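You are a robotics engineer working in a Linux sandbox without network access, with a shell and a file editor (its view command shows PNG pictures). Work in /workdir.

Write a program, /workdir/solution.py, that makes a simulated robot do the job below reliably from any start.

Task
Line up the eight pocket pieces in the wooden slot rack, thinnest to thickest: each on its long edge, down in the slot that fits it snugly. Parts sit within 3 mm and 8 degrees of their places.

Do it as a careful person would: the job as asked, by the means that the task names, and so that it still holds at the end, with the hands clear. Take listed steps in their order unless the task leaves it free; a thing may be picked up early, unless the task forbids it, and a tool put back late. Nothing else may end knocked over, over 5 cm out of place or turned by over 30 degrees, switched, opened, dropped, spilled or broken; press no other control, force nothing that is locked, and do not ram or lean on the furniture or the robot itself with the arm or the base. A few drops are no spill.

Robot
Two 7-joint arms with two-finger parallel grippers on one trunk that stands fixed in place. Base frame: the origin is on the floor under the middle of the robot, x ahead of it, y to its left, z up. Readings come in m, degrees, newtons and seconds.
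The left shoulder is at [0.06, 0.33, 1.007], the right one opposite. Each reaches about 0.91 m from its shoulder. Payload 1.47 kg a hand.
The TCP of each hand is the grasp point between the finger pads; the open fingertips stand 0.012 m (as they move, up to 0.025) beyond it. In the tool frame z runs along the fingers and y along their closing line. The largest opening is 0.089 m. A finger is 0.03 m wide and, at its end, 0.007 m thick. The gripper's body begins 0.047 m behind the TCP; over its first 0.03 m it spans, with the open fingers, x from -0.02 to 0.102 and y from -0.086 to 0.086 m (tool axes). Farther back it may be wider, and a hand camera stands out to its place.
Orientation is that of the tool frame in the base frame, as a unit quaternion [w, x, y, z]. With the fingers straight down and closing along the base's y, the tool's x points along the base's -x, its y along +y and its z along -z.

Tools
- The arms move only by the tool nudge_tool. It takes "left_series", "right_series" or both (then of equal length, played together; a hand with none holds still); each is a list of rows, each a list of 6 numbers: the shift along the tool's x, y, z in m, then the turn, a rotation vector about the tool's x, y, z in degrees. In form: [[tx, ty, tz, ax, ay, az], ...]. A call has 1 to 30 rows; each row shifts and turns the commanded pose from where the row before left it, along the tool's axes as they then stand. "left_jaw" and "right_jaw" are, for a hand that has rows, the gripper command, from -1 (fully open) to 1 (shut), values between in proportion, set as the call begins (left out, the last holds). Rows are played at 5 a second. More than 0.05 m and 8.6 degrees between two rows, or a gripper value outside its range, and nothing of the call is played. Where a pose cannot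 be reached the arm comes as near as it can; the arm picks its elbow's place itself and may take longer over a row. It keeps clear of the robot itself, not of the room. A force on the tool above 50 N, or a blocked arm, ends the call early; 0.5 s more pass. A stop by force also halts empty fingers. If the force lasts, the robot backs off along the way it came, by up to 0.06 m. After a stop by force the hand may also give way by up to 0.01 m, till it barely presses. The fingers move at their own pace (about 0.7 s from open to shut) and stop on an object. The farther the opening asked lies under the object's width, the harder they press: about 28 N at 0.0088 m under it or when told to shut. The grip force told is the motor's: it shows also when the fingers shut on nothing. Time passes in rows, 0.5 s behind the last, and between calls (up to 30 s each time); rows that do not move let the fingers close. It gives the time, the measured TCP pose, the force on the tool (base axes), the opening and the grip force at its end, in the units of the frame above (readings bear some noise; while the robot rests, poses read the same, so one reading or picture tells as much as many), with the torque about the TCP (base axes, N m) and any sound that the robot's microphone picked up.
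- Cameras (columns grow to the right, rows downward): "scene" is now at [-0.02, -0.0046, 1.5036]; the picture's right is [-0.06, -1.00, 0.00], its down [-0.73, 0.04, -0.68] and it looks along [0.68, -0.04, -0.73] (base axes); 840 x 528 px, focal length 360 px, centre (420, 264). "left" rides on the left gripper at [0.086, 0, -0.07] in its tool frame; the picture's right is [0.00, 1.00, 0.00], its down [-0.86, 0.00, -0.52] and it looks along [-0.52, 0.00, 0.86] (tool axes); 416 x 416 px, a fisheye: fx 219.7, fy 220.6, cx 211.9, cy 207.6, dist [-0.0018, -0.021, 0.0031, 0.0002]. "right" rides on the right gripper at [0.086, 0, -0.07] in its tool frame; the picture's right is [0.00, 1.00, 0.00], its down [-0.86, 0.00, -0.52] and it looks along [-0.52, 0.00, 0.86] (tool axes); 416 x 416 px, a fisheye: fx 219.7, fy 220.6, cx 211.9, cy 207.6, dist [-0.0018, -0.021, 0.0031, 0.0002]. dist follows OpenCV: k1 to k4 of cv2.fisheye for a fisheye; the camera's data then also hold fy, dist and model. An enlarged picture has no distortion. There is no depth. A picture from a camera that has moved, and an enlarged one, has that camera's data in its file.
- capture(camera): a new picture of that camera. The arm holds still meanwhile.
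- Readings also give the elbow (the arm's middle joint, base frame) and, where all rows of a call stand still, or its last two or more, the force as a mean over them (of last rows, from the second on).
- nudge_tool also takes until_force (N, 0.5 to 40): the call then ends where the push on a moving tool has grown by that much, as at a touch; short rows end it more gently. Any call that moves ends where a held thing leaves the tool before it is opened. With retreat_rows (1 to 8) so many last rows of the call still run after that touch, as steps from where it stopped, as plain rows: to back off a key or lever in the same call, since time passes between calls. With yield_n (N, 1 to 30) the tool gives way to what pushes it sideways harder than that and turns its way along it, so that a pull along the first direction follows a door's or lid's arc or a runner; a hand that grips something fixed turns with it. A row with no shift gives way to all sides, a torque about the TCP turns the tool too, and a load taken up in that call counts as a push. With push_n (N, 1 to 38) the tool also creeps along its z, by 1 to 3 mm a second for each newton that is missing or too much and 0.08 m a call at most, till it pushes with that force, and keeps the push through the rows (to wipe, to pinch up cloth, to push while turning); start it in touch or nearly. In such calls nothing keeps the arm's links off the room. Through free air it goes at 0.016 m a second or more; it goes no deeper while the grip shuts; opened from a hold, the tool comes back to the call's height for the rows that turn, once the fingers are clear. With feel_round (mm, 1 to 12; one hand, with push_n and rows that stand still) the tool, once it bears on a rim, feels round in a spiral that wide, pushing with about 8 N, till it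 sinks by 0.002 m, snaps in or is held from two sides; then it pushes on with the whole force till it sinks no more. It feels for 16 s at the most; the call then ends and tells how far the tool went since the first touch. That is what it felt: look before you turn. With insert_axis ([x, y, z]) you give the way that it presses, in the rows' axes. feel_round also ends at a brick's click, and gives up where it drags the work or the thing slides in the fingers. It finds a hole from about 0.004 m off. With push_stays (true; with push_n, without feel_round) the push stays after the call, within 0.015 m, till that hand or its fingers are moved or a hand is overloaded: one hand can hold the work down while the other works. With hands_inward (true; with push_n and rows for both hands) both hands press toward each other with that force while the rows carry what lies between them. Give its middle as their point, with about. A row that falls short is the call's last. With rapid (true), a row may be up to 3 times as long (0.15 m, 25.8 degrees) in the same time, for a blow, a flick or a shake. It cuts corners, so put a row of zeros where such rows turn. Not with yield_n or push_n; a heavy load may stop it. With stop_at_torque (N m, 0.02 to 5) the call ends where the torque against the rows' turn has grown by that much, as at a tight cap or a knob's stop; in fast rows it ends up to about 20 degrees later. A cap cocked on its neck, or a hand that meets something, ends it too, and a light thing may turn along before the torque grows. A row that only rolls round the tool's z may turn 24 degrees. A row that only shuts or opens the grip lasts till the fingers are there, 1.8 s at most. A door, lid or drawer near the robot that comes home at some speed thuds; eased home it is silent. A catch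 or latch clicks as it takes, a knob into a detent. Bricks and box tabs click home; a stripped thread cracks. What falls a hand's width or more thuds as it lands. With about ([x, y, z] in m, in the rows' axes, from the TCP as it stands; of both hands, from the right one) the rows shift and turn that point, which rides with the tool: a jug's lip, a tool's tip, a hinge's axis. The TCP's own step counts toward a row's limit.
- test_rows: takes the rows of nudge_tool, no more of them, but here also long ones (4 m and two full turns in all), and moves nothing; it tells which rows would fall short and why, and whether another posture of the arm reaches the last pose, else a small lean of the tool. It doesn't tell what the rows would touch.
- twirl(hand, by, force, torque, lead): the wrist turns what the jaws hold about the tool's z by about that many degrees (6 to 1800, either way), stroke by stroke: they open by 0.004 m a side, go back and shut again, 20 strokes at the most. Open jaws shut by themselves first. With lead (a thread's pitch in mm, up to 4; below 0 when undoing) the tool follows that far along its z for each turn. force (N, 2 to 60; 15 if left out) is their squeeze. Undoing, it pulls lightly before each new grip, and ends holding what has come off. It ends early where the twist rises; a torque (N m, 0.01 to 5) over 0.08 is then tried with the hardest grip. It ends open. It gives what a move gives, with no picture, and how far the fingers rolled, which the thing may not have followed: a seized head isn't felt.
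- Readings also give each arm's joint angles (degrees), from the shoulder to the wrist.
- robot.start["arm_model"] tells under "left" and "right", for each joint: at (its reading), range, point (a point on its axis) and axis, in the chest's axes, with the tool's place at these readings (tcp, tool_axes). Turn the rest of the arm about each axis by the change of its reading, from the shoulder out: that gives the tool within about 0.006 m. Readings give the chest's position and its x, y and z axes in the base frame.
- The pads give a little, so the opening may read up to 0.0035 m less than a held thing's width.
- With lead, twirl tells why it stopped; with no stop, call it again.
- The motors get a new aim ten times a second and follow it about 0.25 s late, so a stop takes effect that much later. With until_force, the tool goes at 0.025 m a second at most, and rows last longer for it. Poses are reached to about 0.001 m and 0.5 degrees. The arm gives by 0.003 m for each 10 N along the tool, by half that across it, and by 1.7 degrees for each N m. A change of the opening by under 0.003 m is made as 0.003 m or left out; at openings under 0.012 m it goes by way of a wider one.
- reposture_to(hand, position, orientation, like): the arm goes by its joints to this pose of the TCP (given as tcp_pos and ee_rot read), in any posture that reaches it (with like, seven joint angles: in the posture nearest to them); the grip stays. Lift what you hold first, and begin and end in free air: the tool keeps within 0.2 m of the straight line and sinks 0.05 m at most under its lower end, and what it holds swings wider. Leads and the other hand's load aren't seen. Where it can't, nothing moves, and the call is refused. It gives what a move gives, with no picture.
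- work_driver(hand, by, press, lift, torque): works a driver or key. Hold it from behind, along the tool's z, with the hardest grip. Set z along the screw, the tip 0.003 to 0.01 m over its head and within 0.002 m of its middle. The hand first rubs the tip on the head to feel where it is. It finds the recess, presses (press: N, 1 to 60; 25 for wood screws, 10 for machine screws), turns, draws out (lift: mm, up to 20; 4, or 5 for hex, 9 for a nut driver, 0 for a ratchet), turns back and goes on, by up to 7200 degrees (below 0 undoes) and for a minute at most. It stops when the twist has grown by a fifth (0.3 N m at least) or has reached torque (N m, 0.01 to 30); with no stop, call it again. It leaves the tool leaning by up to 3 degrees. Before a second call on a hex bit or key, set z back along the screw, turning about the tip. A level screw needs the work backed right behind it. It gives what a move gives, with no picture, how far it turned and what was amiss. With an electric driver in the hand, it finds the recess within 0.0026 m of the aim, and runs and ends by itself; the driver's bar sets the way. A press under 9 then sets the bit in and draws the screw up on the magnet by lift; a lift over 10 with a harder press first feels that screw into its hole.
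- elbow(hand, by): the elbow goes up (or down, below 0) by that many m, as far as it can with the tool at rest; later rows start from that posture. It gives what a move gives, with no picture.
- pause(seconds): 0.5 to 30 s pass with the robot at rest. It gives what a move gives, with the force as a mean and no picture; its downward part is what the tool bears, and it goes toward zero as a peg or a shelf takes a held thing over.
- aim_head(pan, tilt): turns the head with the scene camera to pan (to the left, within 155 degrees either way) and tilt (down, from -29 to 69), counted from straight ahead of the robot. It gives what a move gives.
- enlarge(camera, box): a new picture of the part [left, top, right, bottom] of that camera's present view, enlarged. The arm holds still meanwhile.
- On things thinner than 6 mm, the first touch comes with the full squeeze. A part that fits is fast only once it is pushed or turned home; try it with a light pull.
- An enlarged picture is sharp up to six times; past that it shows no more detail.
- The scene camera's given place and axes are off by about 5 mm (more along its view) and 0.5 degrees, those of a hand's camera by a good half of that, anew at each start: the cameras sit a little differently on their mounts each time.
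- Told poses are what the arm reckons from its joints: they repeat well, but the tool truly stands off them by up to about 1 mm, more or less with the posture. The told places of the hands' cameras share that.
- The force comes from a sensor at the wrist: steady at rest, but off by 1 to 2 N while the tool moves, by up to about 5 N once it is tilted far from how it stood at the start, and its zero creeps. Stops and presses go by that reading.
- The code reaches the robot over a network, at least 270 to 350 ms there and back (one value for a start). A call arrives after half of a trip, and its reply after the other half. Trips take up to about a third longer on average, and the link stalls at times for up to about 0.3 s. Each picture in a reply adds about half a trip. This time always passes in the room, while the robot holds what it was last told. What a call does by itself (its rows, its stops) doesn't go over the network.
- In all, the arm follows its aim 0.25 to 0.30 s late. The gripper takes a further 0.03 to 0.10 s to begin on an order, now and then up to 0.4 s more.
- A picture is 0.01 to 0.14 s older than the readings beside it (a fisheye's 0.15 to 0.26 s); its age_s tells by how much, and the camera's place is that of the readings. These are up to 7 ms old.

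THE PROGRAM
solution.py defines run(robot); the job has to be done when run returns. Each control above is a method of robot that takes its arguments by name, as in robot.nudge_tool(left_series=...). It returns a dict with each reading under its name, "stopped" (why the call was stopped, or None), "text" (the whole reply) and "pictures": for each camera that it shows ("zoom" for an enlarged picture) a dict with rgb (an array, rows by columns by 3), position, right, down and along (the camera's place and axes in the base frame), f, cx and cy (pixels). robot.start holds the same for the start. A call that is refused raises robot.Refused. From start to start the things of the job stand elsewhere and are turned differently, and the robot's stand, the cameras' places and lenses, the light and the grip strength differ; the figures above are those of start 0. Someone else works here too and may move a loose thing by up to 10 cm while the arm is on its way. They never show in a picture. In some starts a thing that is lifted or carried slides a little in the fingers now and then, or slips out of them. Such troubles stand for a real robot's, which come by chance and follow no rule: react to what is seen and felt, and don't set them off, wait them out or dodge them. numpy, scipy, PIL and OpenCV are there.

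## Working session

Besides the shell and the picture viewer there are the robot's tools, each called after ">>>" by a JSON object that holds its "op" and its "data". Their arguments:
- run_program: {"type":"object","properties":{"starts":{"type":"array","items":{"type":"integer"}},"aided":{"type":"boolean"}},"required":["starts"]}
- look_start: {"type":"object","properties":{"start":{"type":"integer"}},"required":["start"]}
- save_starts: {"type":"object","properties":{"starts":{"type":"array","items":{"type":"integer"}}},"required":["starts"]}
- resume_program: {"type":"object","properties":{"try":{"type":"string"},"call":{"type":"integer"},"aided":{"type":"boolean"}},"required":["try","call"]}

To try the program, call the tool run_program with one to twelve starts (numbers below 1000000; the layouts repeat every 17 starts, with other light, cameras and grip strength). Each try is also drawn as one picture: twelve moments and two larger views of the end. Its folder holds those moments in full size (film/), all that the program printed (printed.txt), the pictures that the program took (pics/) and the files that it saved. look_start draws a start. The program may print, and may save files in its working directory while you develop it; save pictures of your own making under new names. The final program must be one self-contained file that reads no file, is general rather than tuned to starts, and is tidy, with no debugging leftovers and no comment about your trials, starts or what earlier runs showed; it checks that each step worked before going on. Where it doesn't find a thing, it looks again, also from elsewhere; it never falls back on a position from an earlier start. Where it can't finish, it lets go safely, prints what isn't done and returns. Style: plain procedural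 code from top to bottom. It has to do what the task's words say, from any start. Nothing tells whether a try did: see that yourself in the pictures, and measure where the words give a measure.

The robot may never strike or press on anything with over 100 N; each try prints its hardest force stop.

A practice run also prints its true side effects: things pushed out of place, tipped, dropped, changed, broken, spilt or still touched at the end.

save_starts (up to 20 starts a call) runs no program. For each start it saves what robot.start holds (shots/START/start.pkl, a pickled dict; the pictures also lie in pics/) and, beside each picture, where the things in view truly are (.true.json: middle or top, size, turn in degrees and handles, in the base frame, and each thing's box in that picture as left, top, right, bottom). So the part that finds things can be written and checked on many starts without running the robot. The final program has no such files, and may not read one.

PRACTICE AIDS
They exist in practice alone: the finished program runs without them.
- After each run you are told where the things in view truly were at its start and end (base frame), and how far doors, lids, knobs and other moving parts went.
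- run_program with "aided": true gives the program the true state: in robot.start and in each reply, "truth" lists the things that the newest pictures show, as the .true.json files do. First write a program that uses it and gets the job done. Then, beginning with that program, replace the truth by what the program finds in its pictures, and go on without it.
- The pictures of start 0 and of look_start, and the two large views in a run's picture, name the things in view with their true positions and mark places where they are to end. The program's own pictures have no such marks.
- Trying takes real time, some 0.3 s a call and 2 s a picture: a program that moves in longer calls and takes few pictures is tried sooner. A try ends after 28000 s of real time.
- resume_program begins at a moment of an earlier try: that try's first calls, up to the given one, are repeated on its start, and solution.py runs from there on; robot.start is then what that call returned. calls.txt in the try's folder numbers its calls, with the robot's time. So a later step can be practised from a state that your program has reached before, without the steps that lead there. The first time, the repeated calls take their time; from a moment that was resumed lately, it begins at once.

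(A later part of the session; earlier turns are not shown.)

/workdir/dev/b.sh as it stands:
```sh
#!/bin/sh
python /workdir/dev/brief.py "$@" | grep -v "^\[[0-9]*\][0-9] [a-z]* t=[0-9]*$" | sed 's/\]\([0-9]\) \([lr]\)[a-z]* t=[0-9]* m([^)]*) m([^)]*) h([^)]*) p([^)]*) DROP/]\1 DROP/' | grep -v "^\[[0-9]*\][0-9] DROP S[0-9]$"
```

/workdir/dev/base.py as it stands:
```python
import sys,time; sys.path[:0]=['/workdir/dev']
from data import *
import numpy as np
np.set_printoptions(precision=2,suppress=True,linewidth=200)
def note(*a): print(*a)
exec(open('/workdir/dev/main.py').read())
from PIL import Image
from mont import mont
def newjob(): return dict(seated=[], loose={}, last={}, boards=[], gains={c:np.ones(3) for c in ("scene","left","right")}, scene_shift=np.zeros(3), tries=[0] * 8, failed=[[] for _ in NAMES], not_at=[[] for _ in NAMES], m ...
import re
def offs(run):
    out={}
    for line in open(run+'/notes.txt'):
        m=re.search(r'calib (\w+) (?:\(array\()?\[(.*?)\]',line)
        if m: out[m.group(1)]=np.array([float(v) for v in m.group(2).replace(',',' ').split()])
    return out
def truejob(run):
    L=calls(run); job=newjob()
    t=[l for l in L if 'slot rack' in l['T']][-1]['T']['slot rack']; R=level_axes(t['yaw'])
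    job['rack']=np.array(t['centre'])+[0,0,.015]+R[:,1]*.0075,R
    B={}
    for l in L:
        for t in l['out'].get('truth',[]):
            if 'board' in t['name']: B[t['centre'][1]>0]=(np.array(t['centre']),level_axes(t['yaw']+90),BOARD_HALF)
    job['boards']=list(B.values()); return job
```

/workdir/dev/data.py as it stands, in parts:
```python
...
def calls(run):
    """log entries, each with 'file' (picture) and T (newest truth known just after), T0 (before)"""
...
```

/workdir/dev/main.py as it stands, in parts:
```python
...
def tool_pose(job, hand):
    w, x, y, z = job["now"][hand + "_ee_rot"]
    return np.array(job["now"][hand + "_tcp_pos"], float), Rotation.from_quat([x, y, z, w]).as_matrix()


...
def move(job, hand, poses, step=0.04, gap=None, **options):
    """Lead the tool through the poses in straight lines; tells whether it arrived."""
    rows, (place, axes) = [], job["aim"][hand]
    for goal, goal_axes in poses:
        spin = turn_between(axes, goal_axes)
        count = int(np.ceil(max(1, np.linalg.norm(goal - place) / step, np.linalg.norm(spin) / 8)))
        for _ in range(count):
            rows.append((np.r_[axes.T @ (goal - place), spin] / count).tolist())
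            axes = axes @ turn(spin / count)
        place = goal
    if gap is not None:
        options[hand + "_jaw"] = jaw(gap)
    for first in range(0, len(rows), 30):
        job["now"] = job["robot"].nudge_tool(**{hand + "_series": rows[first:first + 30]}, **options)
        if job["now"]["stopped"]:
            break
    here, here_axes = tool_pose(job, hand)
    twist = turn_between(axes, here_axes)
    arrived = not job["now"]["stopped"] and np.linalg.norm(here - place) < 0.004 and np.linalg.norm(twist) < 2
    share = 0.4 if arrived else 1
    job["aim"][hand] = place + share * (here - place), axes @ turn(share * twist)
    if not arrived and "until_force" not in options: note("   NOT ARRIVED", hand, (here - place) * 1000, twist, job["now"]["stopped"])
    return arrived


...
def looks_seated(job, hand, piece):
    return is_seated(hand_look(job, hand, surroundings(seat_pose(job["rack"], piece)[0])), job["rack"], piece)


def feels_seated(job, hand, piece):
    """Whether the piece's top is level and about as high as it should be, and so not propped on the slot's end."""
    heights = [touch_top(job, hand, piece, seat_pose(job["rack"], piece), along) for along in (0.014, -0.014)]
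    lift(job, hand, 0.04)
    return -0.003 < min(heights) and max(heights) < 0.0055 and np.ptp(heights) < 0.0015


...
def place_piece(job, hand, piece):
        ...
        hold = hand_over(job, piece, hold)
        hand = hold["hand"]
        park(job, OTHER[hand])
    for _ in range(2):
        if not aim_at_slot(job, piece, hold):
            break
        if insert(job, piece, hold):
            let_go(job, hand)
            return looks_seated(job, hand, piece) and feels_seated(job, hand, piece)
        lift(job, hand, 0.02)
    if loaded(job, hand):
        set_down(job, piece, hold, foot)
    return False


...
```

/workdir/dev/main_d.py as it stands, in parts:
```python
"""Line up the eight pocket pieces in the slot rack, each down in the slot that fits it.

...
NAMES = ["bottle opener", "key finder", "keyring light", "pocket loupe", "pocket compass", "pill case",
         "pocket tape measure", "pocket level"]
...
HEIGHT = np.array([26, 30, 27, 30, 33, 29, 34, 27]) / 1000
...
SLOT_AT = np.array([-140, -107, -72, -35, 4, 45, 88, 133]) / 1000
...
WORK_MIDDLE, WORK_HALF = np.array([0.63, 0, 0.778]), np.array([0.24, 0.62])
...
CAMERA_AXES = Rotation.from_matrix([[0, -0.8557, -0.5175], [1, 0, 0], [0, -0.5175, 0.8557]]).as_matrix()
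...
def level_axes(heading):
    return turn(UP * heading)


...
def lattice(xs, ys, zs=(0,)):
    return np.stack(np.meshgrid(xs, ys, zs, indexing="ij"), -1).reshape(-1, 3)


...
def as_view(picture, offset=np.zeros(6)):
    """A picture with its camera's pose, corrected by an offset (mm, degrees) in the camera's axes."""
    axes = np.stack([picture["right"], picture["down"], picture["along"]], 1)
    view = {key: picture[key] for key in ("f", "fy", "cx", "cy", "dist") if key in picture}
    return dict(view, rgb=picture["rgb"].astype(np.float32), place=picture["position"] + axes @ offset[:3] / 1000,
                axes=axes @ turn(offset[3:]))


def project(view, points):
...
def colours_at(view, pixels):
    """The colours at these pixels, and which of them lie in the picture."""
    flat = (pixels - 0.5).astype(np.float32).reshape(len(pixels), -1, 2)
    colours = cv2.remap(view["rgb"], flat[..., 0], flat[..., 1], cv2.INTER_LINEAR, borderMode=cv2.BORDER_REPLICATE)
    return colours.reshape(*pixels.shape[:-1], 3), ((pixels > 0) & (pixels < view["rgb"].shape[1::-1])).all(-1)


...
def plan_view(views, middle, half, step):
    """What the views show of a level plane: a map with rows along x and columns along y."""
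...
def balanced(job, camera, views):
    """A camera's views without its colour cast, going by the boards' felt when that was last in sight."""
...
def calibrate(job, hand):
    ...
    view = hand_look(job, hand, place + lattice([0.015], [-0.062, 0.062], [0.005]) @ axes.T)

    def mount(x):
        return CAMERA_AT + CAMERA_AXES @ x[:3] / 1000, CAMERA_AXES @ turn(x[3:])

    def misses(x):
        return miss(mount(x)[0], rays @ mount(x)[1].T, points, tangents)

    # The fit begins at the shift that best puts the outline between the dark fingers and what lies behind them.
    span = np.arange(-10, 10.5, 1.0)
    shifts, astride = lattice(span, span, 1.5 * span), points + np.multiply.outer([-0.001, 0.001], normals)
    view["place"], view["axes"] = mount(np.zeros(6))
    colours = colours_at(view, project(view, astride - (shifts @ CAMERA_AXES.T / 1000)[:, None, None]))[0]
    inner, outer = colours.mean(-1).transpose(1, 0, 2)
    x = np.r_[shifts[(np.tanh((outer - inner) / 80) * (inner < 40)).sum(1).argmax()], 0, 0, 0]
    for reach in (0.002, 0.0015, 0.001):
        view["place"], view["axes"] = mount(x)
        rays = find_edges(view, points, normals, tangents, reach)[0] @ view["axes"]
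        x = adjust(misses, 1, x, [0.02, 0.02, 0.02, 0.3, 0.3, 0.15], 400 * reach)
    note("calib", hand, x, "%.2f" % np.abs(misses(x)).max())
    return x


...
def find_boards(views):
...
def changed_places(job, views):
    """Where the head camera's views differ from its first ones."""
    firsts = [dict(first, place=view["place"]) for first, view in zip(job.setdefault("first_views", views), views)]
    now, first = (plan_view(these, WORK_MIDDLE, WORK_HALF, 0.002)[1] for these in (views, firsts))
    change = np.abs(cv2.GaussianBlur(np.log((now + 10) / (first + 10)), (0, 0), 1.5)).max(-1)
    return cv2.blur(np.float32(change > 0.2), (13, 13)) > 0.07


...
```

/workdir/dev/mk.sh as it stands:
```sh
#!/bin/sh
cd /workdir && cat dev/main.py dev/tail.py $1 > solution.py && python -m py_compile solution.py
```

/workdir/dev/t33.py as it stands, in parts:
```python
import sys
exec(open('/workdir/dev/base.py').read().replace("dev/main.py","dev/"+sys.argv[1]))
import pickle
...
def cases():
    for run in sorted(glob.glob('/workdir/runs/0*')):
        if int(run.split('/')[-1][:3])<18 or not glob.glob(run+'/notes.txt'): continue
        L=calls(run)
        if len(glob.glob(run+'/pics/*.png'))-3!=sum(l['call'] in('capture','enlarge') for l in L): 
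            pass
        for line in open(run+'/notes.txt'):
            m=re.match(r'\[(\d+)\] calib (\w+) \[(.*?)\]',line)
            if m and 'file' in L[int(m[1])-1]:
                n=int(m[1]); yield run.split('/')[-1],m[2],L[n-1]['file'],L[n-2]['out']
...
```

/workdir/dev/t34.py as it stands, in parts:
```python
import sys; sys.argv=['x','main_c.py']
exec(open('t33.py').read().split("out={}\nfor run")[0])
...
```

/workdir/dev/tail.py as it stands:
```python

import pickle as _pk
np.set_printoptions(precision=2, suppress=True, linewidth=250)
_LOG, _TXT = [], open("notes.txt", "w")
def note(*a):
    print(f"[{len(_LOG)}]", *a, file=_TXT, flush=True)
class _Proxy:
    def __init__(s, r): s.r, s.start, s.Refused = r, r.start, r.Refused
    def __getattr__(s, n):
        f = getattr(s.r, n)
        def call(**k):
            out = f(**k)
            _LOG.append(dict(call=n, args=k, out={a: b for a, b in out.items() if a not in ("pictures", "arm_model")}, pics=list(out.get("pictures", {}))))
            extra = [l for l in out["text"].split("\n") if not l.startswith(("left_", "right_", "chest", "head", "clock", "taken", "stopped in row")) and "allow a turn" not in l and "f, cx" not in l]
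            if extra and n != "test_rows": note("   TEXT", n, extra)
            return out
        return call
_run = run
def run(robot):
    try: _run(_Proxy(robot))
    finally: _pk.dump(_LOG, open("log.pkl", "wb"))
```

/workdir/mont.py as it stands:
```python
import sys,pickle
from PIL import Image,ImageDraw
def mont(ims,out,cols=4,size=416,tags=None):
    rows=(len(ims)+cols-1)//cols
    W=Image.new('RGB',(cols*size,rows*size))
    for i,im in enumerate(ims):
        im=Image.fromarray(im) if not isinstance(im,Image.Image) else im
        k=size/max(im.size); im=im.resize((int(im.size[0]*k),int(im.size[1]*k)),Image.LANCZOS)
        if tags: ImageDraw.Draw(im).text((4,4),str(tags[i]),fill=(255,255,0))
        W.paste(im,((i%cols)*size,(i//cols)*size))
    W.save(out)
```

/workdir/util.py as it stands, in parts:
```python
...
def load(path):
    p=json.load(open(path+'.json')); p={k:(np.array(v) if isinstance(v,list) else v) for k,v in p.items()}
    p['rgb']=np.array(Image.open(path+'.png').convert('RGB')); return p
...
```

```bash
cd /workdir/dev && python - <<'E'
s=open('main_c.py').read()
old=s[s.index("    # The fit begins at the shift"):s.index("    for reach in (0.002, 0.0015, 0.001):")]
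new='''    # The fit begins at the shift that best puts the outline between the dark fingers and what lies behind them.
    span = np.arange(-10, 10.5)
    shifts, astride = lattice(span, span, 1.5 * span), points + np.multiply.outer([-0.001, 0.001], normals)
    view["place"], view["axes"] = mount(np.zeros(6))
    shades = colours_at(view, project(view, astride - (shifts @ CAMERA_AXES.T / 1000)[:, None, None]))[0].mean(-1)
    x = np.r_[shifts[np.tanh((shades[:, 1] - shades[:, 0]) / 50).sum(1).argmax()], 0, 0, 0]
'''
open('main.py','w').write(s.replace(old,new))
E
rm main_c.py main_d.py; python t33.py main.py | tail -2
cat > t35.py <<'E'
exec(open('/workdir/dev/base.py').read())
for run in sorted(glob.glob('/workdir/runs/0*')):
    tag=run.split('/')[-1]
    if tag[:3] not in ('024','025','026','027','028'): continue
    L=calls(run); lines=[l for l in open(run+'/notes.txt') if ' touch ' in l or 'PIECE' in l]
    for a,b in zip(lines,lines[1:]):
        if ' touch ' in a and ' touch ' in b:
            n=int(a[1:a.index(']')]); i=int(a.split()[2]); h=[float(x.split()[4]) for x in (a,b)]
            T=L[n-1]['T']; t=T[NAMES[i]]; r=T['slot rack']; R=level_axes(r['yaw'])
            d=R.T@(np.array(t['centre'])-np.array(r['centre'])-R[:,1]*.0075-R[:,0]*SLOT_AT[i])*1000
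            if abs(h[0]-h[1])>1 or t['tilt']>3 or max(h)>3: print(tag,n,i,h,round(abs(h[0]-h[1]),1),'tilt',t['tilt'],d[:2].round(1),round(1000*(t['centre'][2]-(0.778+HEIGHT[i]/2)),1),r['centre'][2])
E
python t35.py; python t31.py | sed -n '/not seated/,$p' | cut -c1-170 | head -24
```

```text
144 309 9
[1.59 1.77 3.31 0.02 0.02 0.16] [5.18 4.16 7.91 0.11 0.15 0.55]
025_start1 213 0 [3.9, 3.7] 0.2 tilt 2 [ 0.9 -0.6] 5.0 0.778
025_start1 231 0 [4.1, 4.1] 0.0 tilt 0 [-0.3  0.1] 5.0 0.778
025_start1 250 0 [3.9, 3.9] 0.0 tilt 1 [0.7 0.4] 5.0 0.778
025_start1 255 0 [3.9, 3.7] 0.2 tilt 1 [ 0.9 -0.6] 5.0 0.778
025_start1 281 0 [4.4, 4.4] 0.0 tilt 0 [-0.1 -0.8] 5.0 0.778
025_start1 286 0 [4.4, 4.6] 0.2 tilt 1 [ 0.9 -0.6] 5.0 0.778
025_start1 310 0 [4.3, 4.5] 0.2 tilt 1 [0.7 0.4] 5.0 0.778
025_start1 328 0 [4.8, 4.8] 0.0 tilt 1 [0.7 0.4] 5.0 0.778
025_start1 346 0 [4.3, 4.4] 0.1 tilt 1 [0.7 0.4] 5.0 0.778
025_start1 351 0 [4.4, 4.5] 0.1 tilt 1 [0.7 0.4] 5.0 0.778
025_start1 356 0 [4.5, 4.4] 0.1 tilt 1 [ 0.9 -0.6] 5.0 0.778
025_start1 382 0 [4.7, 4.5] 0.2 tilt 1 [-0.1 -0.8] 5.0 0.778
025_start1 387 0 [4.5, 4.7] 0.2 tilt 1 [-0.1 -0.8] 5.0 0.778
025_start1 405 0 [4.2, 4.2] 0.0 tilt 1 [ 0.9 -0.6] 5.0 0.778
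025_start1 410 0 [4.2, 4.5] 0.3 tilt 1 [ 1.1 -1.6] 5.0 0.778
025_start1 439 0 [4.6, 4.5] 0.1 tilt 1 [ 1.1 -1.6] 5.0 0.778
025_start1 496 0 [4.3, 4.6] 0.3 tilt 1 [ 1.1 -1.6] 5.0 0.778
025_start1 533 0 [4.7, 4.7] 0.0 tilt 0 [ 0.1 -1.8] 5.0 0.778
026_start1 96 7 [11.2, 5.8] 5.4 tilt 3 [1.1 2.9] 12.5 0.778
026_start1 108 7 [6.0, 6.1] 0.1 tilt 58 [-0.2 -0.4] 5.5 0.778
026_start1 204 7 [6.1, 6.5] 0.4 tilt 58 [ 0.  -1.4] 5.5 0.778
026_start13 126 0 [6.6, -0.6] 7.2 tilt 0 [-0.6  1.2] 0.0 0.775
026_start4 36 7 [1.1, -0.9] 2.0 tilt 11 [-0.2  0.5] 4.5 0.775
026_start4 142 3 [-0.3, -0.4] 0.1 tilt 13 [-0.3 -2.3] 4.0 0.775
026_start4 204 6 [-0.9, -0.8] 0.1 tilt 11 [-0.2 -0.9] 3.0 0.775
027_start1 96 7 [11.1, 5.0] 6.1 tilt 11 [-4.   2.8] 12.5 0.778
027_start1 108 7 [6.9, 5.2] 1.7 tilt 50 [ 2. -1.] 4.5 0.778
027_start1 110 7 [5.2, 6.0] 0.8 tilt 57 [ 0.8 -0.2] 4.5 0.778
027_start1 115 7 [6.0, 6.5] 0.5 tilt 60 [ 0.8 -0.2] 5.5 0.778
027_start1 134 7 [5.1, 5.1] 0.0 tilt 62 [ 0.8 -0.2] 5.5 0.778
027_start1 263 5 [0.5, 0.2] 0.3 tilt 179 [ 0.7 -1. ] 1.5 0.778
027_start1 341 7 [6.4, 5.7] 0.7 tilt 52 [ 1.  -1.2] 4.5 0.778
027_start1 343 7 [5.7, 5.9] 0.2 tilt 58 [ 1.  -1.2] 5.5 0.778
027_start1 348 7 [5.9, 5.5] 0.4 tilt 60 [ 1.  -1.2] 5.5 0.778
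027_start1 392 7 [6.1, 5.9] 0.2 tilt 58 [ 1.  -1.2] 4.5 0.778
027_start1 394 7 [5.9, 4.9] 1.0 tilt 58 [ 1.  -1.2] 5.5 0.778
027_start1 458 7 [-0.4, -0.5] 0.1 tilt 179 [-0.2 -0.4] 0.5 0.778
027_start12 99 0 [5.7, -0.1] 5.8 tilt 0 [0.2 0.3] 0.0 0.775
027_start12 131 4 [-5.8, -5.4] 0.4 tilt 82 [9.6 0.6] 3.5 0.775
027_start12 303 4 [-0.7, -0.9] 0.2 tilt 180 [0.5 0.2] -0.5 0.775
027_start12 354 6 [-0.8, -0.7] 0.1 tilt 180 [-0.2  1.4] 0.0 0.775
027_start3 56 4 [-5.9, -6.3] 0.4 tilt 79 [10.7 -0.7] 4.5 0.775
027_start3 99 0 [0.5, 6.1] 5.6 tilt 15 [-0.4 -2.8] 5.0 0.775
027_start3 193 5 [12.2, 12.0] 0.2 tilt 2 [-5.1 -5.4] 11.5 0.775
027_start3 248 6 [-4.1, -3.9] 0.2 tilt 65 [-5.3  0.8] 3.0 0.775
027_start3 281 6 [-4.2, -3.4] 0.8 tilt 66 [-4.3  0.9] 3.0 0.775
027_start3 304 4 [-1.2, -1.0] 0.2 tilt 180 [-0.5  1.7] -0.5 0.775
027_start3 318 6 [-3.8, -4.4] 0.6 tilt 68 [-5.3 -0.2] 3.0 0.775
027_start7 146 6 [-1.9, -1.8] 0.1 tilt 67 [-5.   0.6] 7.0 0.778
027_start7 169 6 [-1.8, -2.2] 0.4 tilt 68 [-5.   0.6] 8.0 0.778
027_start7 191 5 [2.8, 2.4] 0.4 tilt 57 [ 3.2 -0.3] 7.5 0.778
027_start7 231 0 [0.2, 5.6] 5.4 tilt 15 [-0.2  6.1] 5.0 0.778
027_start7 252 6 [-2.0, -2.0] 0.0 tilt 70 [-5.3 -0.4] 8.0 0.778
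027_start7 266 6 [-2.1, -2.2] 0.1 tilt 68 [-4.6 -1.6] 8.0 0.778
028_start1 358 7 [1.8, -0.3] 2.1 tilt 13 [0.6 0.8] 5.5 0.778
028_start1 442 5 [0.6, 0.4] 0.2 tilt 179 [ 0.5 -0.1] 2.5 0.778
028_start12 342 4 [-0.8, -0.9] 0.1 tilt 180 [0.6 1.2] -0.5 0.775
028_start3 114 0 [-0.4, 5.8] 6.2 tilt 15 [-0.4 -3.8] 5.0 0.775
028_start7 213 0 [0.0, 6.3] 6.3 tilt 15 [-0.4  3.6] 6.0 0.778
028_start7 215 0 [6.3, -0.6] 6.9 tilt 1 [-0.5 -0.5] 0.0 0.778
028_start7 409 6 [1.5, 1.3] 0.2 tilt 179 [-0.6 -0.3] 4.0 0.778
not seated but passing:
020_start15 260 3 1.0 0.32 0.8 [ 0.37 -0.69] 0.03 [-0.6 -0. ] 180 []
020_start15 325 3 0.9 0.14 0.1 [ 1.1  -0.33] -2.68 [-0.6 -0. ] 180 []
020_start15 385 3 0.9 0.14 0.1 [ 1.1  -0.29] -2.54 [-0.6 -0. ] 180 []
020_start15 420 3 0.94 0.14 0.1 [ 1.09 -0.25] -2.76 [-0.6 -0. ] 180 []
020_start15 455 3 0.9 0.14 0.1 [ 1.1  -0.31] -2.94 [-0.6 -0. ] 180 []
020_start15 491 3 0.9 0.14 0.1 [ 1.09 -0.34] -2.69 [-0.6 -0. ] 180 []
020_start29 66 2 1.0 0.73 1.3 [1.21 0.02] -1.85 [0.5 2.5] 0 []
020_start29 148 2 0.95 0.81 0.3 [-0.92 -1.24] -2.88 [0.5 2.5] 0 []
020_start29 271 3 1.0 0.13 1.0 [1.6  0.53] -0.22 [-0.5  1. ] 180 []
020_start29 315 1 1.0 0.97 1.2 [ 0.07 -0.44] -0.34 [ 0.3 -0. ] 180 []
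021_start29 166 1 0.97 0.9 1.1 [0.99 0.19] 0.15 [-0.6  2. ] 0 []
024_start12 56 4 0.92 0.4 0.5 [1.06 0.71] 1.47 [-0.3  2.3] 0 []
024_start12 106 0 0.96 0.87 -0.1 [ 1.33 -0.2 ] -0.12 [0.3 2.3] 0 []
024_start4 112 0 0.87 0.75 0.5 [2.57 0.42] 9.09 [0.2 3.2] 14 []
025_start13 51 0 1.0 0.91 -0.2 [0.67 0.76] -1.65 [0.2 2.4] 0 ['-0.4']
025_start15 57 4 0.99 0.63 -0.8 [1.33 0.42] 1.18 [-1.3  2.3] 0 ['-0.5']
025_start4 175 6 0.97 0.56 0.2 [ 1.61 -0.34] 0.46 [-0.4  2.1] 0 ['-0.6']
026_start1 94 7 0.9 0.33 3.8 [-0.26  0.74] -0.14 [2.1 3.2] 0 ['11.2', '5.8']
026_start1 106 7 0.63 0.29 0.9 [ 0.58 -2.81] -1.8 [-1.2 -0.7] 52 ['6.0', '6.1']
026_start1 202 7 0.54 0.47 0.5 [-2.16  0.38] 1.15 [ 0.  -1.4] 57 ['6.1', '6.5']
026_start13 124 0 0.79 0.72 1.0 [2.29 0.47] 7.23 [-0.2  4.3] 14 ['6.6', '-0.6']
026_start13 131 0 0.98 0.71 -0.9 [-0.22 -1.9 ] -1.05 [0.2 2.4] 0 ['-0.6', '-0.4']
026_start4 34 7 1.0 1.0 -0.2 [0.09 0.58] 5.59 [-0.2 -0.5] 13 ['1.1', '-0.9']
```

```bash
cd /workdir && grep -h "NOT ARRIVED" runs/02[39]*/notes.txt | sed 's/.*\] \(None\|stopped.*\)$/\1/' | sed 's/row [0-9]*//; s/(.* hand)//' | sort | uniq -c | cut -c1-220; grep -h -A1 "NOT ARRIVED.*None" runs/02[39]*/notes.txt | grep "NOT ARR" | cut -c1-90 | head -50 | awk '{$2="";$3="";print}' | paste - - | cut -c1-170
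```

```text
     31 None
      9 stopped in  : the held thing left the tool; the commanded pose is now the measured one
[14]   left [-2.63 -2.7 1.5 ] [-0.09 -0.09 -0.06] None	[80]   left [3. 0.7 4.2] [ 0.18 -0.18 0.2 ] None
[8]   right [-0.86 1.47 4.3 ] [-0.02 0.35 0.07] None	[14]   left [-2. -0.2 4. ] [-0.36 0.24 -0.01] None
[42]   left [ 0.09 0.61 -4.13] [-0.73 0.08 -0.07] None	[129]   right [-3.53 3.92 2.69] [0.47 0.14 0.11] None
[130]   right [ 1.27 -3.88 -2.71] [-0.29 -0.13 -0.16] None	[71]   left [4.1 0.1 2.5] [0.07 0.14 0.56] None
[197]   left [-0.2 1.7 4.1] [-0.21 0.21 -0.25] None	[544]   left [4.33 3.38 1.25] [ 0.16 0.08 -0.39] None
[593]   left [ 2.5 1.3 -3.8] [ 0.38 -0.24 -0.43] None	[733]   left [ 3.71 1.73 -1.14] [ 0.26 -0.05 -0.54] None
[782]   right [ 0.41 0.24 -4.12] [-0.35 -0.18 0.04] None	[61]   left [-0.39 -2.66 2.99] [-0.21 0.04 0.13] None
[62]   left [ 0.21 2.64 -3.51] [ 0.04 -0.09 0.09] None	[36]   left [ 0.3 -1.03 5.94] [-0.09 0.05 -0.12] None
[37]   left [-0.1 1.37 -5.66] [ 0.18 -0.09 0.1 ] None	[74]   right [-1.41 4.89 3.32] [0.39 0.11 0.04] None
[75]   right [ 0.99 -4.31 -3.68] [ 0.12 -0.09 0.06] None	[286]   left [3.99 0.77 3.09] [-0.04 0.07 -0.33] None
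[40]   left [ 0.13 -1.58 4.49] [-0.37 0.12 -0.07] None	[41]   left [ 0.43 2.22 -4.21] [-0.01 0.02 -0.06] None
[16]   left [-3.49 -3.3 2. ] [-0.47 -0.14 0.12] None	[305]   right [0.98 0.98 3.81] [ 0.1 0.37 -0.19] None
[417]   right [0.86 0.6 4.21] [ 0.12 0.37 -0.36] None	[418]   right [1.16 0.6 4.11] [0.08 0.26 0.21] None
[419]   right [1.16 0.5 4.01] [0.32 0.27 0.11] None	[420]   right [1.16 0.8 4.01] [-0.15 0.24 0.19] None
[617]   right [0.92 1.6 4.21] [0.09 0.26 0.15] None	[618]   right [0.92 1.3 4.11] [0.53 0.63 0.07] None
[619]   right [1.12 1.2 4.11] [ 0.13 0.37 -0.42] None	
```

```bash
cd /workdir && grep -l "^\[417\]    NOT ARR" runs/02[39]*/notes.txt; python - <<'E'
import pickle,numpy as np
np.set_printoptions(precision=4,suppress=True,linewidth=200)
L=pickle.load(open('/workdir/runs/029_start153/log.pkl','rb'))
import re
print(''.join(l[:150]+'\n'*(len(l)>150) for l in open('/workdir/runs/029_start153/notes.txt') if re.match(r'\[(41[3-9]|42[0-2])\]',l)))
for n in range(414,422):
    l=L[n]; o=l['out']; rows=np.array(l['args'].get('right_series',[[0]*6]))
    print(n+1,l['call'],len(rows),rows.sum(0),o.get('clock'),o.get('right_tcp_pos'),o.get('right_joint angles'),o.get('right_contact_force'),o.get('stopped'))
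E
```

```text
runs/029_start153/notes.txt
[413]   pick 6 True -0.1 0.0202 [-0.5, 0.3, -0.4]
[416] fit_rack 0.75 [ 0.27  0.3   0.03 -0.02  0.  ] 3 3 8 16
[417]    NOT ARRIVED right [0.86 0.6  4.21] [ 0.12  0.37 -0.36] None
[417]   mouth [1.13 0.53 4.24] [ 0.12  0.37 -0.36]
[418]    NOT ARRIVED right [1.16 0.6  4.11] [0.08 0.26 0.21] None
[418]   mouth [1.37 0.47 4.13] [0.08 0.26 0.21]
[419]    NOT ARRIVED right [1.16 0.5  4.01] [0.32 0.27 0.11] None
[419]   mouth [1.37 0.49 4.03] [0.32 0.27 0.11]
[420]    NOT ARRIVED right [1.16 0.8  4.01] [-0.15  0.24  0.19] None
[421]   down [ 1.41  0.2  23.41] [-0.4, 0.0, -0.7]

415 nudge_tool 3 [-0.0304 -0.0007 -0.0034  0.0494  0.0412 -0.0891] 885.6 [0.6489, -0.0376, 0.8683] [6.2, 38.4, 27.7, 86.3, -25.8, 51.6, 33.9] [-0.7, 0.5, -1.3] None
416 enlarge 1 [0 0 0 0 0 0] None None None None None
417 nudge_tool 4 [ 0.0235 -0.0003  0.0346  0.0061 -0.0043 -0.0737] 887.9 [0.679, -0.0323, 0.8423] [8.6, 45.9, 25.6, 77.9, -27.1, 51.9, 32.3] [-1.5, -0.2, 4.3] None
418 nudge_tool 1 [-0.0017  0.0005  0.004  -0.1199 -0.3667  0.3616] 889.0 [0.6793, -0.0323, 0.8422] [8.7, 46.1, 25.5, 77.5, -26.9, 52.2, 32.6] [-1.3, -0.6, 8.4] None
419 nudge_tool 1 [-0.0019  0.0004  0.0038 -0.0785 -0.257  -0.2086] 890.1 [0.6793, -0.0324, 0.8421] [8.6, 46.0, 25.6, 77.8, -26.8, 51.8, 32.6] [-1.5, -0.5, 12.4] None
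420 nudge_tool 1 [-0.0019  0.0004  0.0037 -0.3163 -0.2728 -0.1146] 891.3 [0.6793, -0.0321, 0.8421] [8.9, 46.0, 25.3, 77.6, -27.0, 52.0, 32.8] [-0.2, -0.9, 15.9] None
421 nudge_tool 12 [-0.0072  0.0006  0.0333  0.1493 -0.2403 -0.1886] 892.8 [0.6795, -0.0325, 0.8415] [9.0, 45.8, 25.1, 77.9, -26.8, 51.7, 32.9] [-0.4, 0.0, -0.7] stopped in row 3 (right hand): the force on the tool changed by as much as was asked; the commanded pose now lies on the row's line, as far along as the tool got
422 nudge_tool 2 [ 0.0036 -0.     -0.0197  0.      0.      0.    ] 894.1 [0.6794, -0.0329, 0.8612] [8.9, 44.4, 25.5, 77.1, -25.9, 53.9, 32.1] [-0.3, 0.1, -1.5] None
```

```bash
cd /workdir && sed -n '/^\[18\]/,/^\[95\]/p' runs/029_start144/notes.txt | grep -v "sight\|boards" | cut -c1-150 | head -64
```

```text
(no output)
```

```bash
cd /workdir && awk -F'[][]' '$2>=15 && $2<=95' runs/029_start144/notes.txt | grep -v "sight\|boards\|hold \|measure" | cut -c1-140 | head -50; grep fit_rack runs/029_start144/notes.txt | cut -c1-100
```

```text
[15] calib left [ 1.21 -0.83 -1.29  0.   -0.01 -0.26] 0.01
[17] calib left [ 1.24 -0.84 -1.24 -0.01 -0.02 -0.24] 0.03
[19] find_rack 0.70 [660. -38.] 298
[19] fit_rack 1.00 [-0.51 -0.94 -0.21 -0.53  0.01] 48 48 208 208
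[19] shift [ 5.49 -6.94 -0.  ] [ 0.    0.01 -0.53]
[19] PIECE 4 left t=50
[26]   pick 4 True 0.3 0.016 [-0.4, 0.4, 0.4]
[29] fit_rack 0.93 [-0.48 -0.12 -0.49  0.07 -0.  ] 12 14 68 68
[30]   mouth [ 0.15 -0.46  0.47] [-0.11  0.14  0.15]
[31]   mouth [ 0.14 -0.23 -0.32] [ 0.09  0.18 -0.32]
[32]   down [-0.18 -0.27  1.05] [-0.3, 0.3, 0.7]
[35]   seated? 4 0.96 0.59 0.3 [ 0.84 -0.08  0.  ] [ 1.57 -0.02  0.2 ]
[37]   touch 4 30 -0.2 True
[39]   touch 4 20 -0.4 True
[40] PIECE 3 left t=89
[47]   pick 3 True 0.9 0.014 [0.1, 0.3, 0.4]
[50] fit_rack 1.00 [-0.46 -0.45 -0.18 -0.01 -0.  ] 9 9 42 42
[51]   mouth [0.71 0.5  0.85] [ 0.14  0.08 -0.11]
[52]   mouth [-0.53 -0.68 -0.66] [ 0.17 -0.03 -0.11]
[53]   mouth [ 0.32 -0.04  0.63] [-0.3  -0.15  0.1 ]
[54]   down [ 0.03 -0.37  9.84] [-0.2, 0.3, 0.4]
[55]   down [ 0.31 -0.06  9.84] [0.3, 0.7, -0.1]
[56]    TEXT nudge_tool ['the left tool went since the first touch: [-0.0025, 0.0001, 0.0]']
[56]   FEEL [-1.87  0.96  9.64] None
[57]   down [-1.73  1.    9.84] [0.9, 0.2, 1.2]
[60] fit_rack 1.00 [-0.07  0.76 -0.3   0.08 -0.  ] 9 9 42 42
[61]   mouth [-0.08 -0.22  0.77] [ 0.02  0.05 -0.04]
[62]   down [-0.17 -1.44  9.67] [0.0, 0.3, 0.9]
[63]   down [-0.15 -0.32  9.57] [0.0, 1.0, 1.1]
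[64]    TEXT nudge_tool ['the left tool went since the first touch: [-0.0018, -0.0002, -0.0002]']
[64]   FEEL [-1.45 -0.43  9.27] None
[65]   down [-1.5  -0.52  9.47] [-0.1, 0.4, 0.3]
[66]   spot 0.13488516300913198 [720.  70. 760.] 0.0
[68]   set down [715.1  70.1 809.3] [0.0, 0.1, 0.3]
[71]    NOT ARRIVED left [4.1 0.1 2.5] [0.07 0.14 0.56] None
[75] find_rack 0.76 [660. -38.] 298
[75]   seated? 4 0.84 0.48 0.6 [-1.15  0.03  0.  ] [ 4.17 -0.65  0.53]
[75] SURVEY False seated [4] {0: ([610, -420, 781], 'up'), 1: ([714, 314, 783], 'up'), 2: ([697, -326, 782], 'up'), 3: ([720, 70, 775], 'up'
[75] PIECE 3 left t=179
[82]   pick 3 True -0.4 0.014 [0.1, 0.3, -0.2]
[85] fit_rack 0.99 [-0.93 -0.6  -0.28  0.01 -0.  ] 9 9 43 44
[86]   mouth [-0.88 -0.28 -0.46] [-0.18 -0.12 -0.05]
[87]   down [-0.12 -0.55  0.25] [0.1, 0.7, 0.2]
[90]   seated? 3 1.00 0.28 3.4 [ 0.15 -0.3  -0.  ] [-0.29  0.62  0.01]
[92]   touch 3 20 -0.5 True
[94]   touch 3 20 -0.5 True
[95] PIECE 1 left t=235
[19] fit_rack 1.00 [-0.51 -0.94 -0.21 -0.53  0.01] 48 48 208 208
[29] fit_rack 0.93 [-0.48 -0.12 -0.49  0.07 -0.  ] 12 14 68 68
[50] fit_rack 1.00 [-0.46 -0.45 -0.18 -0.01 -0.  ] 9 9 42 42
[60] fit_rack 1.00 [-0.07  0.76 -0.3   0.08 -0.  ] 9 9 42 42
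[85] fit_rack 0.99 [-0.93 -0.6  -0.28  0.01 -0.  ] 9 9 43 44
[120] fit_rack 0.75 [-0.93 -1.57 -0.2  -0.19 -0.  ] 6 9 36 43
[142] fit_rack 0.64 [ 0.4  -1.08 -0.21 -0.01 -0.  ] 6 9 27 44
[176] fit_rack 0.65 [-0.45  2.08 -0.19 -0.02 -0.  ] 6 9 28 44
[197] fit_rack 0.75 [ 0.19 -0.14 -0.28 -0.18  0.  ] 6 9 30 36
[236] fit_rack 1.00 [ 0.06 -0.83 -0.05  0.05  0.  ] 3 3 16 16
[284] fit_rack 1.00 [-0.59 -0.6  -0.02  0.03 -0.  ] 3 3 16 16
```

```bash
cd /workdir && python - <<'E'
s=open('dev/main.py').read()
def rep(old,new):
    global s
    assert s.count(old)==1,old
    s=s.replace(old,new)
rep('''        if job["now"]["stopped"]:
            break
    here, here_axes = tool_pose(job, hand)
''','''        if job["now"]["stopped"]:
            break
    if not job["now"]["stopped"] and np.linalg.norm(tool_pose(job, hand)[0] - place) > 0.003:
        job["now"] = job["robot"].pause(seconds=0.5)
        note("   settled", hand, (tool_pose(job, hand)[0] - place) * 1000)
    here, here_axes = tool_pose(job, hand)
''')
rep('''    """Lead the tool through the poses in straight lines; tells whether it arrived."""''',
    '''    """Lead the tool through the poses in straight lines, and let it settle if it lags. Tells whether it arrived."""''')
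rep('''def feels_seated(job, hand, piece):
    """Whether the piece's top is level and about as high as it should be, and so not propped on the slot's end."""
''','''def feels_seated(job, hand, piece, slack=0.0):
    """Whether the piece's top is level and about as high as it should be, and so not propped on the slot's end.

    The slack allows for a rack that rocks under the touch."""
''')
rep('''    return -0.003 < min(heights) and max(heights) < 0.0055 and np.ptp(heights) < 0.0015
''','''    return -0.003 - slack < min(heights) and max(heights) < 0.0055 + slack and np.ptp(heights) < 0.0015 + slack
''')
rep('''looks_seated(job, hand, piece) and feels_seated(job, hand, piece)''','''looks_seated(job, hand, piece) and feels_seated(job, hand, piece, slack=0.0026)''')
open('dev/main.py','w').write(s)
E
sh dev/mk.sh
```

```text
(no output)
```

>>> {"op": "run_program", "data": {"starts": [145,153,149]}}

```text
start 145: the program ran to its end; ended at 377 s after 193 calls; force stops 0; side effects: none; picture: runs/030_start145/film.png
truly, at the start (base frame, m): slot rack middle [0.58, -0.032, 0.778], turned -103.0 degrees; bottle opener middle [0.549, -0.391, 0.781], turned -81.0 degrees; key finder middle [0.643, 0.286, 0.783], turned -95.0 degrees; keyring light middle [0.637, -0.3, 0.781], turned 83.0 degrees; pocket loupe middle [0.555, 0.194, 0.783], turned -79.0 degrees; pocket compass middle [0.553, 0.284, 0.784], turned 95.0 degrees; pill case middle [0.639, -0.39, 0.782], turned -98.0 degrees; pocket tape measure middle [0.547, -0.301, 0.785], turned -86.0 degrees; pocket level middle [0.645, 0.196, 0.781], turned -93.0 degrees; line-up parts board middle [0.599, 0.24, 0.764], turned -89.0 degrees; line-up parts board middle [0.593, -0.345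, 0.764], turned -89.0 degrees
truly, at the end (base frame, m): slot rack middle [0.58, -0.032, 0.778], turned -103.0 degrees; bottle opener middle [0.618, 0.102, 0.796], turned -103.0 degrees; key finder middle [0.612, 0.07, 0.798], turned -103.0 degrees; keyring light middle [0.604, 0.036, 0.796], turned 77.0 degrees; pocket loupe middle [0.596, 0.0, 0.796], turned -103.0 degrees; pocket compass middle [0.587, -0.038, 0.797], turned 77.0 degrees; pill case middle [0.579, -0.078, 0.795], turned -103.0 degrees; pocket tape measure middle [0.569, -0.12, 0.796], turned -103.0 degrees; pocket level middle [0.559, -0.164, 0.792], turned -103.0 degrees; line-up parts board middle [0.593, -0.345, 0.764], turned -89.0 degrees; capsule cap middle [0.77, -0.497, 0.802], turned -90.0 degrees
truly, parts that move: carabiner gate turns from 0 (shut) to 32 (open) degrees: -0 at the start, -0 to -0 on the way, -0 at the end; lifting lever turns from 0 (shut) to 38 (open) degrees: -0 at the start, -0 to -0 on the way, -0 at the end; tare key slides from 0 (shut) to 2 (open) mm: -0 at the start, -0 to -0 on the way, -0 at the end; scale power key slides from 0 (shut) to 2 (open) mm: -0 at the start, -0 to -0 on the way, -0 at the end; gauge plunger slides from 0 (shut) to 30 (open) mm: -0 at the start, -0 to -0 on the way, -0 at the end
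All eight pieces stand in their slots.

start 153: the program ran to its end; ended at 381 s after 194 calls; force stops 0; side effects: none; picture: runs/030_start153/film.png
truly, at the start (base frame, m): slot rack middle [0.663, 0.053, 0.778], turned -81.0 degrees; bottle opener middle [0.646, -0.308, 0.781], turned -83.0 degrees; key finder middle [0.749, 0.365, 0.783], turned -94.0 degrees; keyring light middle [0.738, -0.221, 0.781], turned 81.0 degrees; pocket loupe middle [0.661, 0.272, 0.783], turned -78.0 degrees; pocket compass middle [0.659, 0.362, 0.784], turned 96.0 degrees; pill case middle [0.736, -0.311, 0.782], turned -100.0 degrees; pocket tape measure middle [0.648, -0.218, 0.785], turned -88.0 degrees; pocket level middle [0.751, 0.275, 0.781], turned -92.0 degrees; line-up parts board middle [0.705, 0.319, 0.764], turned -88.0 degrees
truly, at the end (base frame, m): slot rack middle [0.663, 0.053, 0.778], turned -81.0 degrees; bottle opener middle [0.651, 0.193, 0.796], turned -81.0 degrees; key finder middle [0.656, 0.159, 0.798], turned -82.0 degrees; keyring light middle [0.661, 0.125, 0.796], turned 99.0 degrees; pocket loupe middle [0.667, 0.088, 0.797], turned -81.0 degrees; pocket compass middle [0.673, 0.049, 0.797], turned 99.0 degrees; pill case middle [0.678, 0.009, 0.795], turned -81.0 degrees; pocket tape measure middle [0.685, -0.033, 0.796], turned -81.0 degrees; pocket level middle [0.692, -0.078, 0.792], turned -81.0 degrees
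truly, parts that move: carabiner gate turns from 0 (shut) to 32 (open) degrees: -0 at the start, -0 to -0 on the way, -0 at the end; lifting lever turns from 0 (shut) to 38 (open) degrees: -0 at the start, -0 to -0 on the way, -0 at the end; gauge plunger slides from 0 (shut) to 30 (open) mm: -0 at the start, -0 to -0 on the way, -0 at the end; tare key slides from 0 (shut) to 2 (open) mm: -0 at the start, -0 to -0 on the way, -0 at the end; scale power key slides from 0 (shut) to 2 (open) mm: -0 at the start, -0 to -0 on the way, -0 at the end
All eight pieces stand in their slots.

start 149: the program ran to its end; ended at 645 s after 304 calls; force stops 0; side effects: capsule tipped; capsule was pushed out of place; picture: runs/030_start149/film.png
truly, at the start (base frame, m): slot rack middle [0.727, -0.048, 0.775], turned -100.0 degrees; bottle opener middle [0.657, -0.42, 0.781], turned -75.0 degrees; key finder middle [0.74, 0.306, 0.783], turned -100.0 degrees; keyring light middle [0.736, -0.32, 0.781], turned 89.0 degrees; pocket loupe middle [0.643, 0.223, 0.783], turned -84.0 degrees; pocket compass middle [0.65, 0.312, 0.784], turned 90.0 degrees; pill case middle [0.746, -0.41, 0.782], turned -92.0 degrees; pocket tape measure middle [0.646, -0.331, 0.785], turned -80.0 degrees; pocket level middle [0.733, 0.216, 0.781], turned -98.0 degrees; line-up parts board middle [0.692, 0.264, 0.764], turned -94.0 degrees; line-up parts board middle [0.696, -0.37, 0.764], turned -83.0 degrees
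truly, at the end (base frame, m): slot rack middle [0.726, -0.048, 0.775], turned -100.0 degrees; bottle opener middle [0.759, 0.089, 0.791], turned -100.0 degrees; key finder middle [0.753, 0.056, 0.793], turned -100.0 degrees; keyring light middle [0.748, 0.022, 0.791], turned 80.0 degrees; pocket loupe middle [0.741, -0.014, 0.793], turned -100.0 degrees; pocket compass middle [0.734, -0.053, 0.794], turned 80.0 degrees; pill case middle [0.727, -0.093, 0.792], turned -100.0 degrees; pocket tape measure middle [0.719, -0.136, 0.795], turned -100.0 degrees; pocket level middle [0.711, -0.18, 0.791], turned -100.0 degrees
truly, parts that move: carabiner gate turns from 0 (shut) to 32 (open) degrees: -0 at the start, -0 to -0 on the way, -0 at the end; lifting lever turns from 0 (shut) to 38 (open) degrees: -0 at the start, -0 to -0 on the way, -0 at the end; tare key slides from 0 (shut) to 2 (open) mm: -0 at the start, -0 to -0 on the way, -0 at the end; scale power key slides from 0 (shut) to 2 (open) mm: -0 at the start, -0 to -0 on the way, -0 at the end; orange pen thumb slider slides from 0 (shut) to 8 (open) mm: 0 at the start, 0 to 0 on the way, 0 at the end; fob light button slides from 0 (shut) to 2 (open) mm: -0 at the start, -0 to -0 on the way, -0 at the end; white pen thumb slider slides from 0 (shut) to 8 (open) mm: 0 at the start, 0 to 0 on the way, 0 at the end
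All eight pieces stand in their slots.
```

```bash
cd /workdir && sh dev/b.sh 030_start149 | cut -c1-330; grep -n "TEXT" runs/030_start149/notes.txt | cut -c1-200 | head; grep -c settled runs/030_start1*/notes.txt; grep -h settled runs/030_start1*/notes.txt | head -12
```

```text
== 030_start149
S1 shift [ -1.35 -11.28 -0. ]
[40]4 left t=92 m(0.97,0.36 651,312,784 u0) m(1.00,0.74 650,312,784 u-0) h(-0.01 l30 w16 -0) p(T 0.6 16.0) NA left [ 0.63 0.44 -0.01]LEFT d[-0.35 0.38 20.09] S1
[157]3 left t=321 m(0.89,0.22 643,223,783 u6) m(0.98,0.46 643,223,783 u6) h(0.11 l30 w14 6) p(T 0.1 14.0) d[ 0.2 -0.58 12.2 ] d[ 0.75 -0.79 12.2 ] F[-1.88 0.79 0.4 ] NA left [-1.74 0.6 -6.4 ] S6
[212]3 right t=438 m(0.76,0.41 849,-416,775 u90) m(0.80,0.54 850,-414,775 u90) h(1.99 l40 w58 0) p(T 5.8 6.0) S7
[229]3 right t=470 m(0.85,-0.00 846,-538,775 u91) m(0.66,0.16 855,-528,775 u91) m(0.68,0.44 856,-523,775 u91) h(3.28 l40 w58 1 aside) p(T 13.3 0.0) S7
[246]3 right t=505 m(0.76,0.38 850,-449,775 u91) m(0.69,0.25 866,-463,767 f106) m(0.88,-0.01 871,-464,775 u105) h(4.51 l40 w58 15 aside) NA right [-0.93 -0.46 3.37] NA right [-1.73 -0.56 3.17] S7
[263]3 right t=546 m(0.78,0.13 867,-467,767 f107) m(0.70,0.28 866,-464,767 f106) h(2.01 l40 w58 16) p(T 1.4 0.0) ABOVE7
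[286]3 right t=600 p(T 0.7 14.0) S8
117:[176]    TEXT nudge_tool ['the left tool went since the first touch: [-0.0027, 0.0008, 0.0001]']
186:[254]    TEXT nudge_tool ['right hand out of reach, approached as far as the arm can: row 11 (row 11: the arm is stretched; short by 0.001 m and 5.0 degrees)']
189:[256]    TEXT nudge_tool ['right hand out of reach, approached as far as the arm can: row 2 (row 2: the arm is stretched; short by 0.001 m and 6.0 degrees)']
runs/030_start145/notes.txt:1
runs/030_start149/notes.txt:9
runs/030_start153/notes.txt:2
[189]    settled right [ 0.9 -1.4 -2.4]
[36]    settled left [-0.2  -0.1  -0.05]
[73]    settled right [-0.17  1.06  3.44]
[182]    settled left [ 1.72 -0.83  6.2 ]
[184]    settled left [-1.74  0.6  -6.4 ]
[248]    settled right [-0.01 -0.58  0.76]
[255]    settled right [-0.93 -0.46  3.37]
[257]    settled right [-1.73 -0.56  3.17]
[265]    settled right [ 0.83 -0.44  0.76]
[300]    settled right [-3.1  1.7  0.4]
[144]    settled right [-0.6   0.16 -0.18]
[167]    settled right [-0.35 -0.47 -1.15]
```

View /workdir/runs/030_start149/film.png

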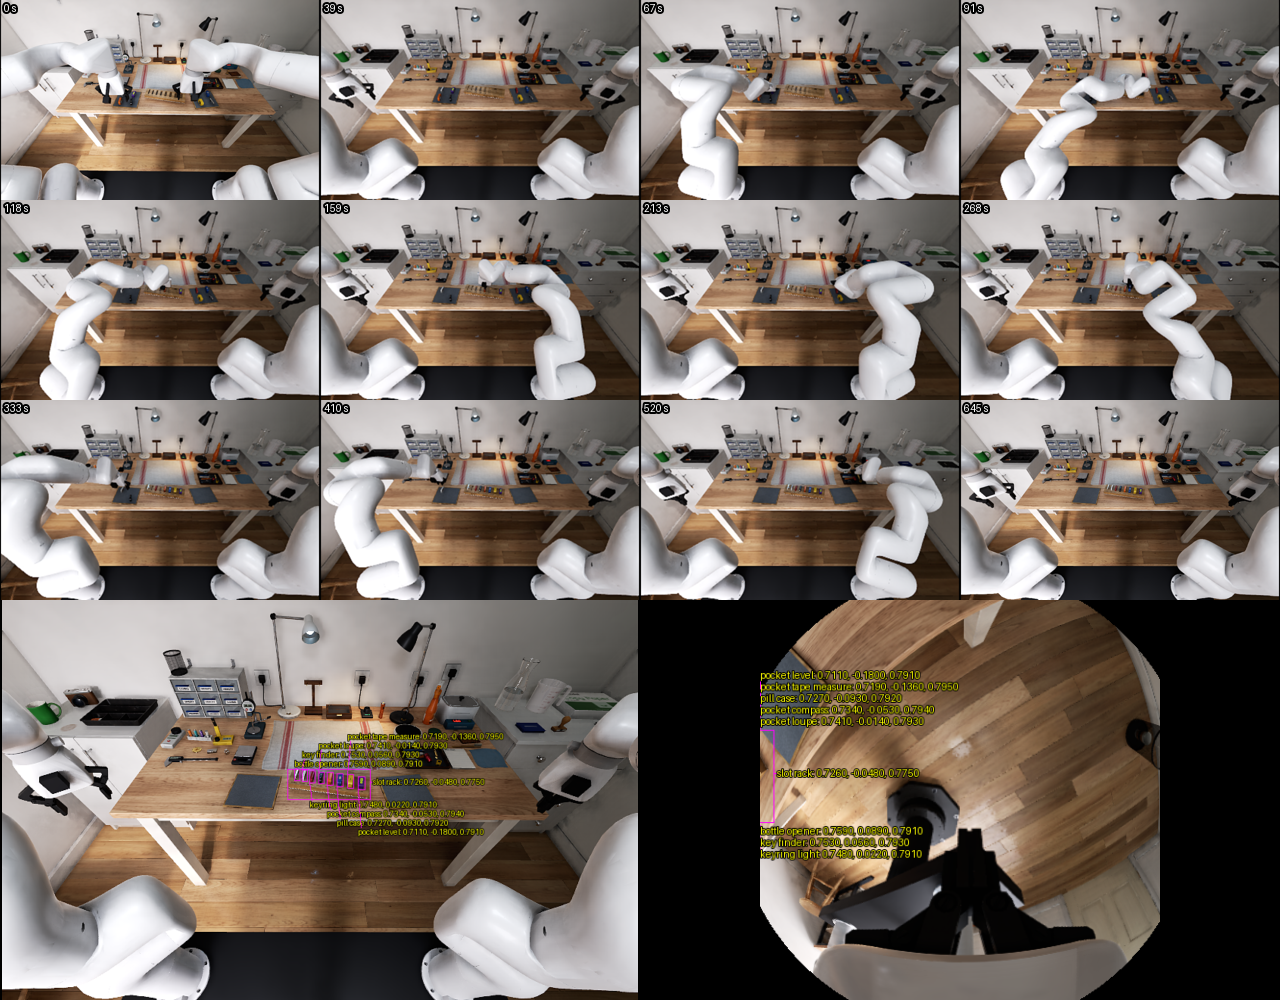

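```bash
cd /workdir && awk -F'[][]' '$2>=178 && $2<=290' runs/030_start149/notes.txt | grep -E "sight 3|SURVEY|seated\? 3|touch 3|PIECE" | cut -c1-190; cd dev; cat > t36.py <<'E'
exec(open('/workdir/dev/base.py').read())
note=lambda *a:None
run='/workdir/runs/'+sys.argv[1]; L=calls(run)
Z=[l for l in L if l['call']=='enlarge' and l['args']['camera']=='scene']
print([l['n'] for l in Z[::3]])
sets=[[as_view(load(l['file'])) for l in Z[k:k+3]] for k in range(0,len(Z),3)]
job=newjob(); job['boards']=find_boards(sets[0]); rows=[]
for k in [int(a) for a in sys.argv[2:]]:
    v=balanced(job,'scene',sets[k]); ch=changed_places(job,v); col=plan_view(v,WORK_MIDDLE,WORK_HALF,0.002)[1]
    edge=ch&~cv2.erode(ch.astype(np.uint8),np.ones((3,3))).astype(bool); col[edge]=[0,255,0]
    rows.append(col[::-1,::-1])
im=np.vstack(rows).clip(0,255).astype(np.uint8); Image.fromarray(cv2.resize(im,None,fx=1.8,fy=1.8)).save('v.png')
E
python t36.py 030_start149 0 1 2 3
```

```text
[179]   seated? 3 1.00 0.37 1.5 [-0.17  0.09  0.  ] [-1.97  0.19  0.77]
[182]   touch 3 30 -1.8 False
[186]   touch 3 30 -1.8 True
[192]   sight 3 1.88[ 850 -421] 1.86[730 -15] 1.57[739 304]
[192] SURVEY False seated [7, 4, 0, 2, 5, 6] {1: ([741, 306, 783], 'up'), 3: ([850, -421, 767], 'flat')}
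[192] PIECE 1 left t=390
[212] PIECE 3 right t=438
[229]   sight 3 2.50[ 850 -414] 1.97[ 874 -550] 1.93[ 852 -456]
[229] SURVEY False seated [7, 4, 0, 2, 5, 6, 1] {3: ([874, -550, 775], 'up')}
[229] PIECE 3 right t=470
[246]   sight 3 2.50[ 856 -523] 1.91[ 852 -456] 1.86[730 -15]
[246] SURVEY False seated [7, 4, 0, 2, 5, 6, 1] {3: ([852, -456, 767], 'flat')}
[246] PIECE 3 right t=505
[263]   sight 3 2.50[ 871 -464] 1.91[ 852 -456] 1.89[ 878 -464]
[263] SURVEY False seated [7, 4, 0, 2, 5, 6, 1] {3: ([871, -464, 775], 'up')}
[263] PIECE 3 right t=546
[286]   sight 3 2.50[ 866 -464] 2.27[739 -14] 2.24[ 863 -437]
[286] SURVEY True seated [7, 4, 0, 2, 5, 6, 1] {3: ([739, -14, 805], 'up')}
[286] PIECE 3 right t=600
[288]   seated? 3 1.00 0.45 1.6 [ 1.24 -0.29 -0.  ] [ 0.46 -0.14  0.1 ]
[5, 57, 190, 227, 244, 261, 277, 302]
```

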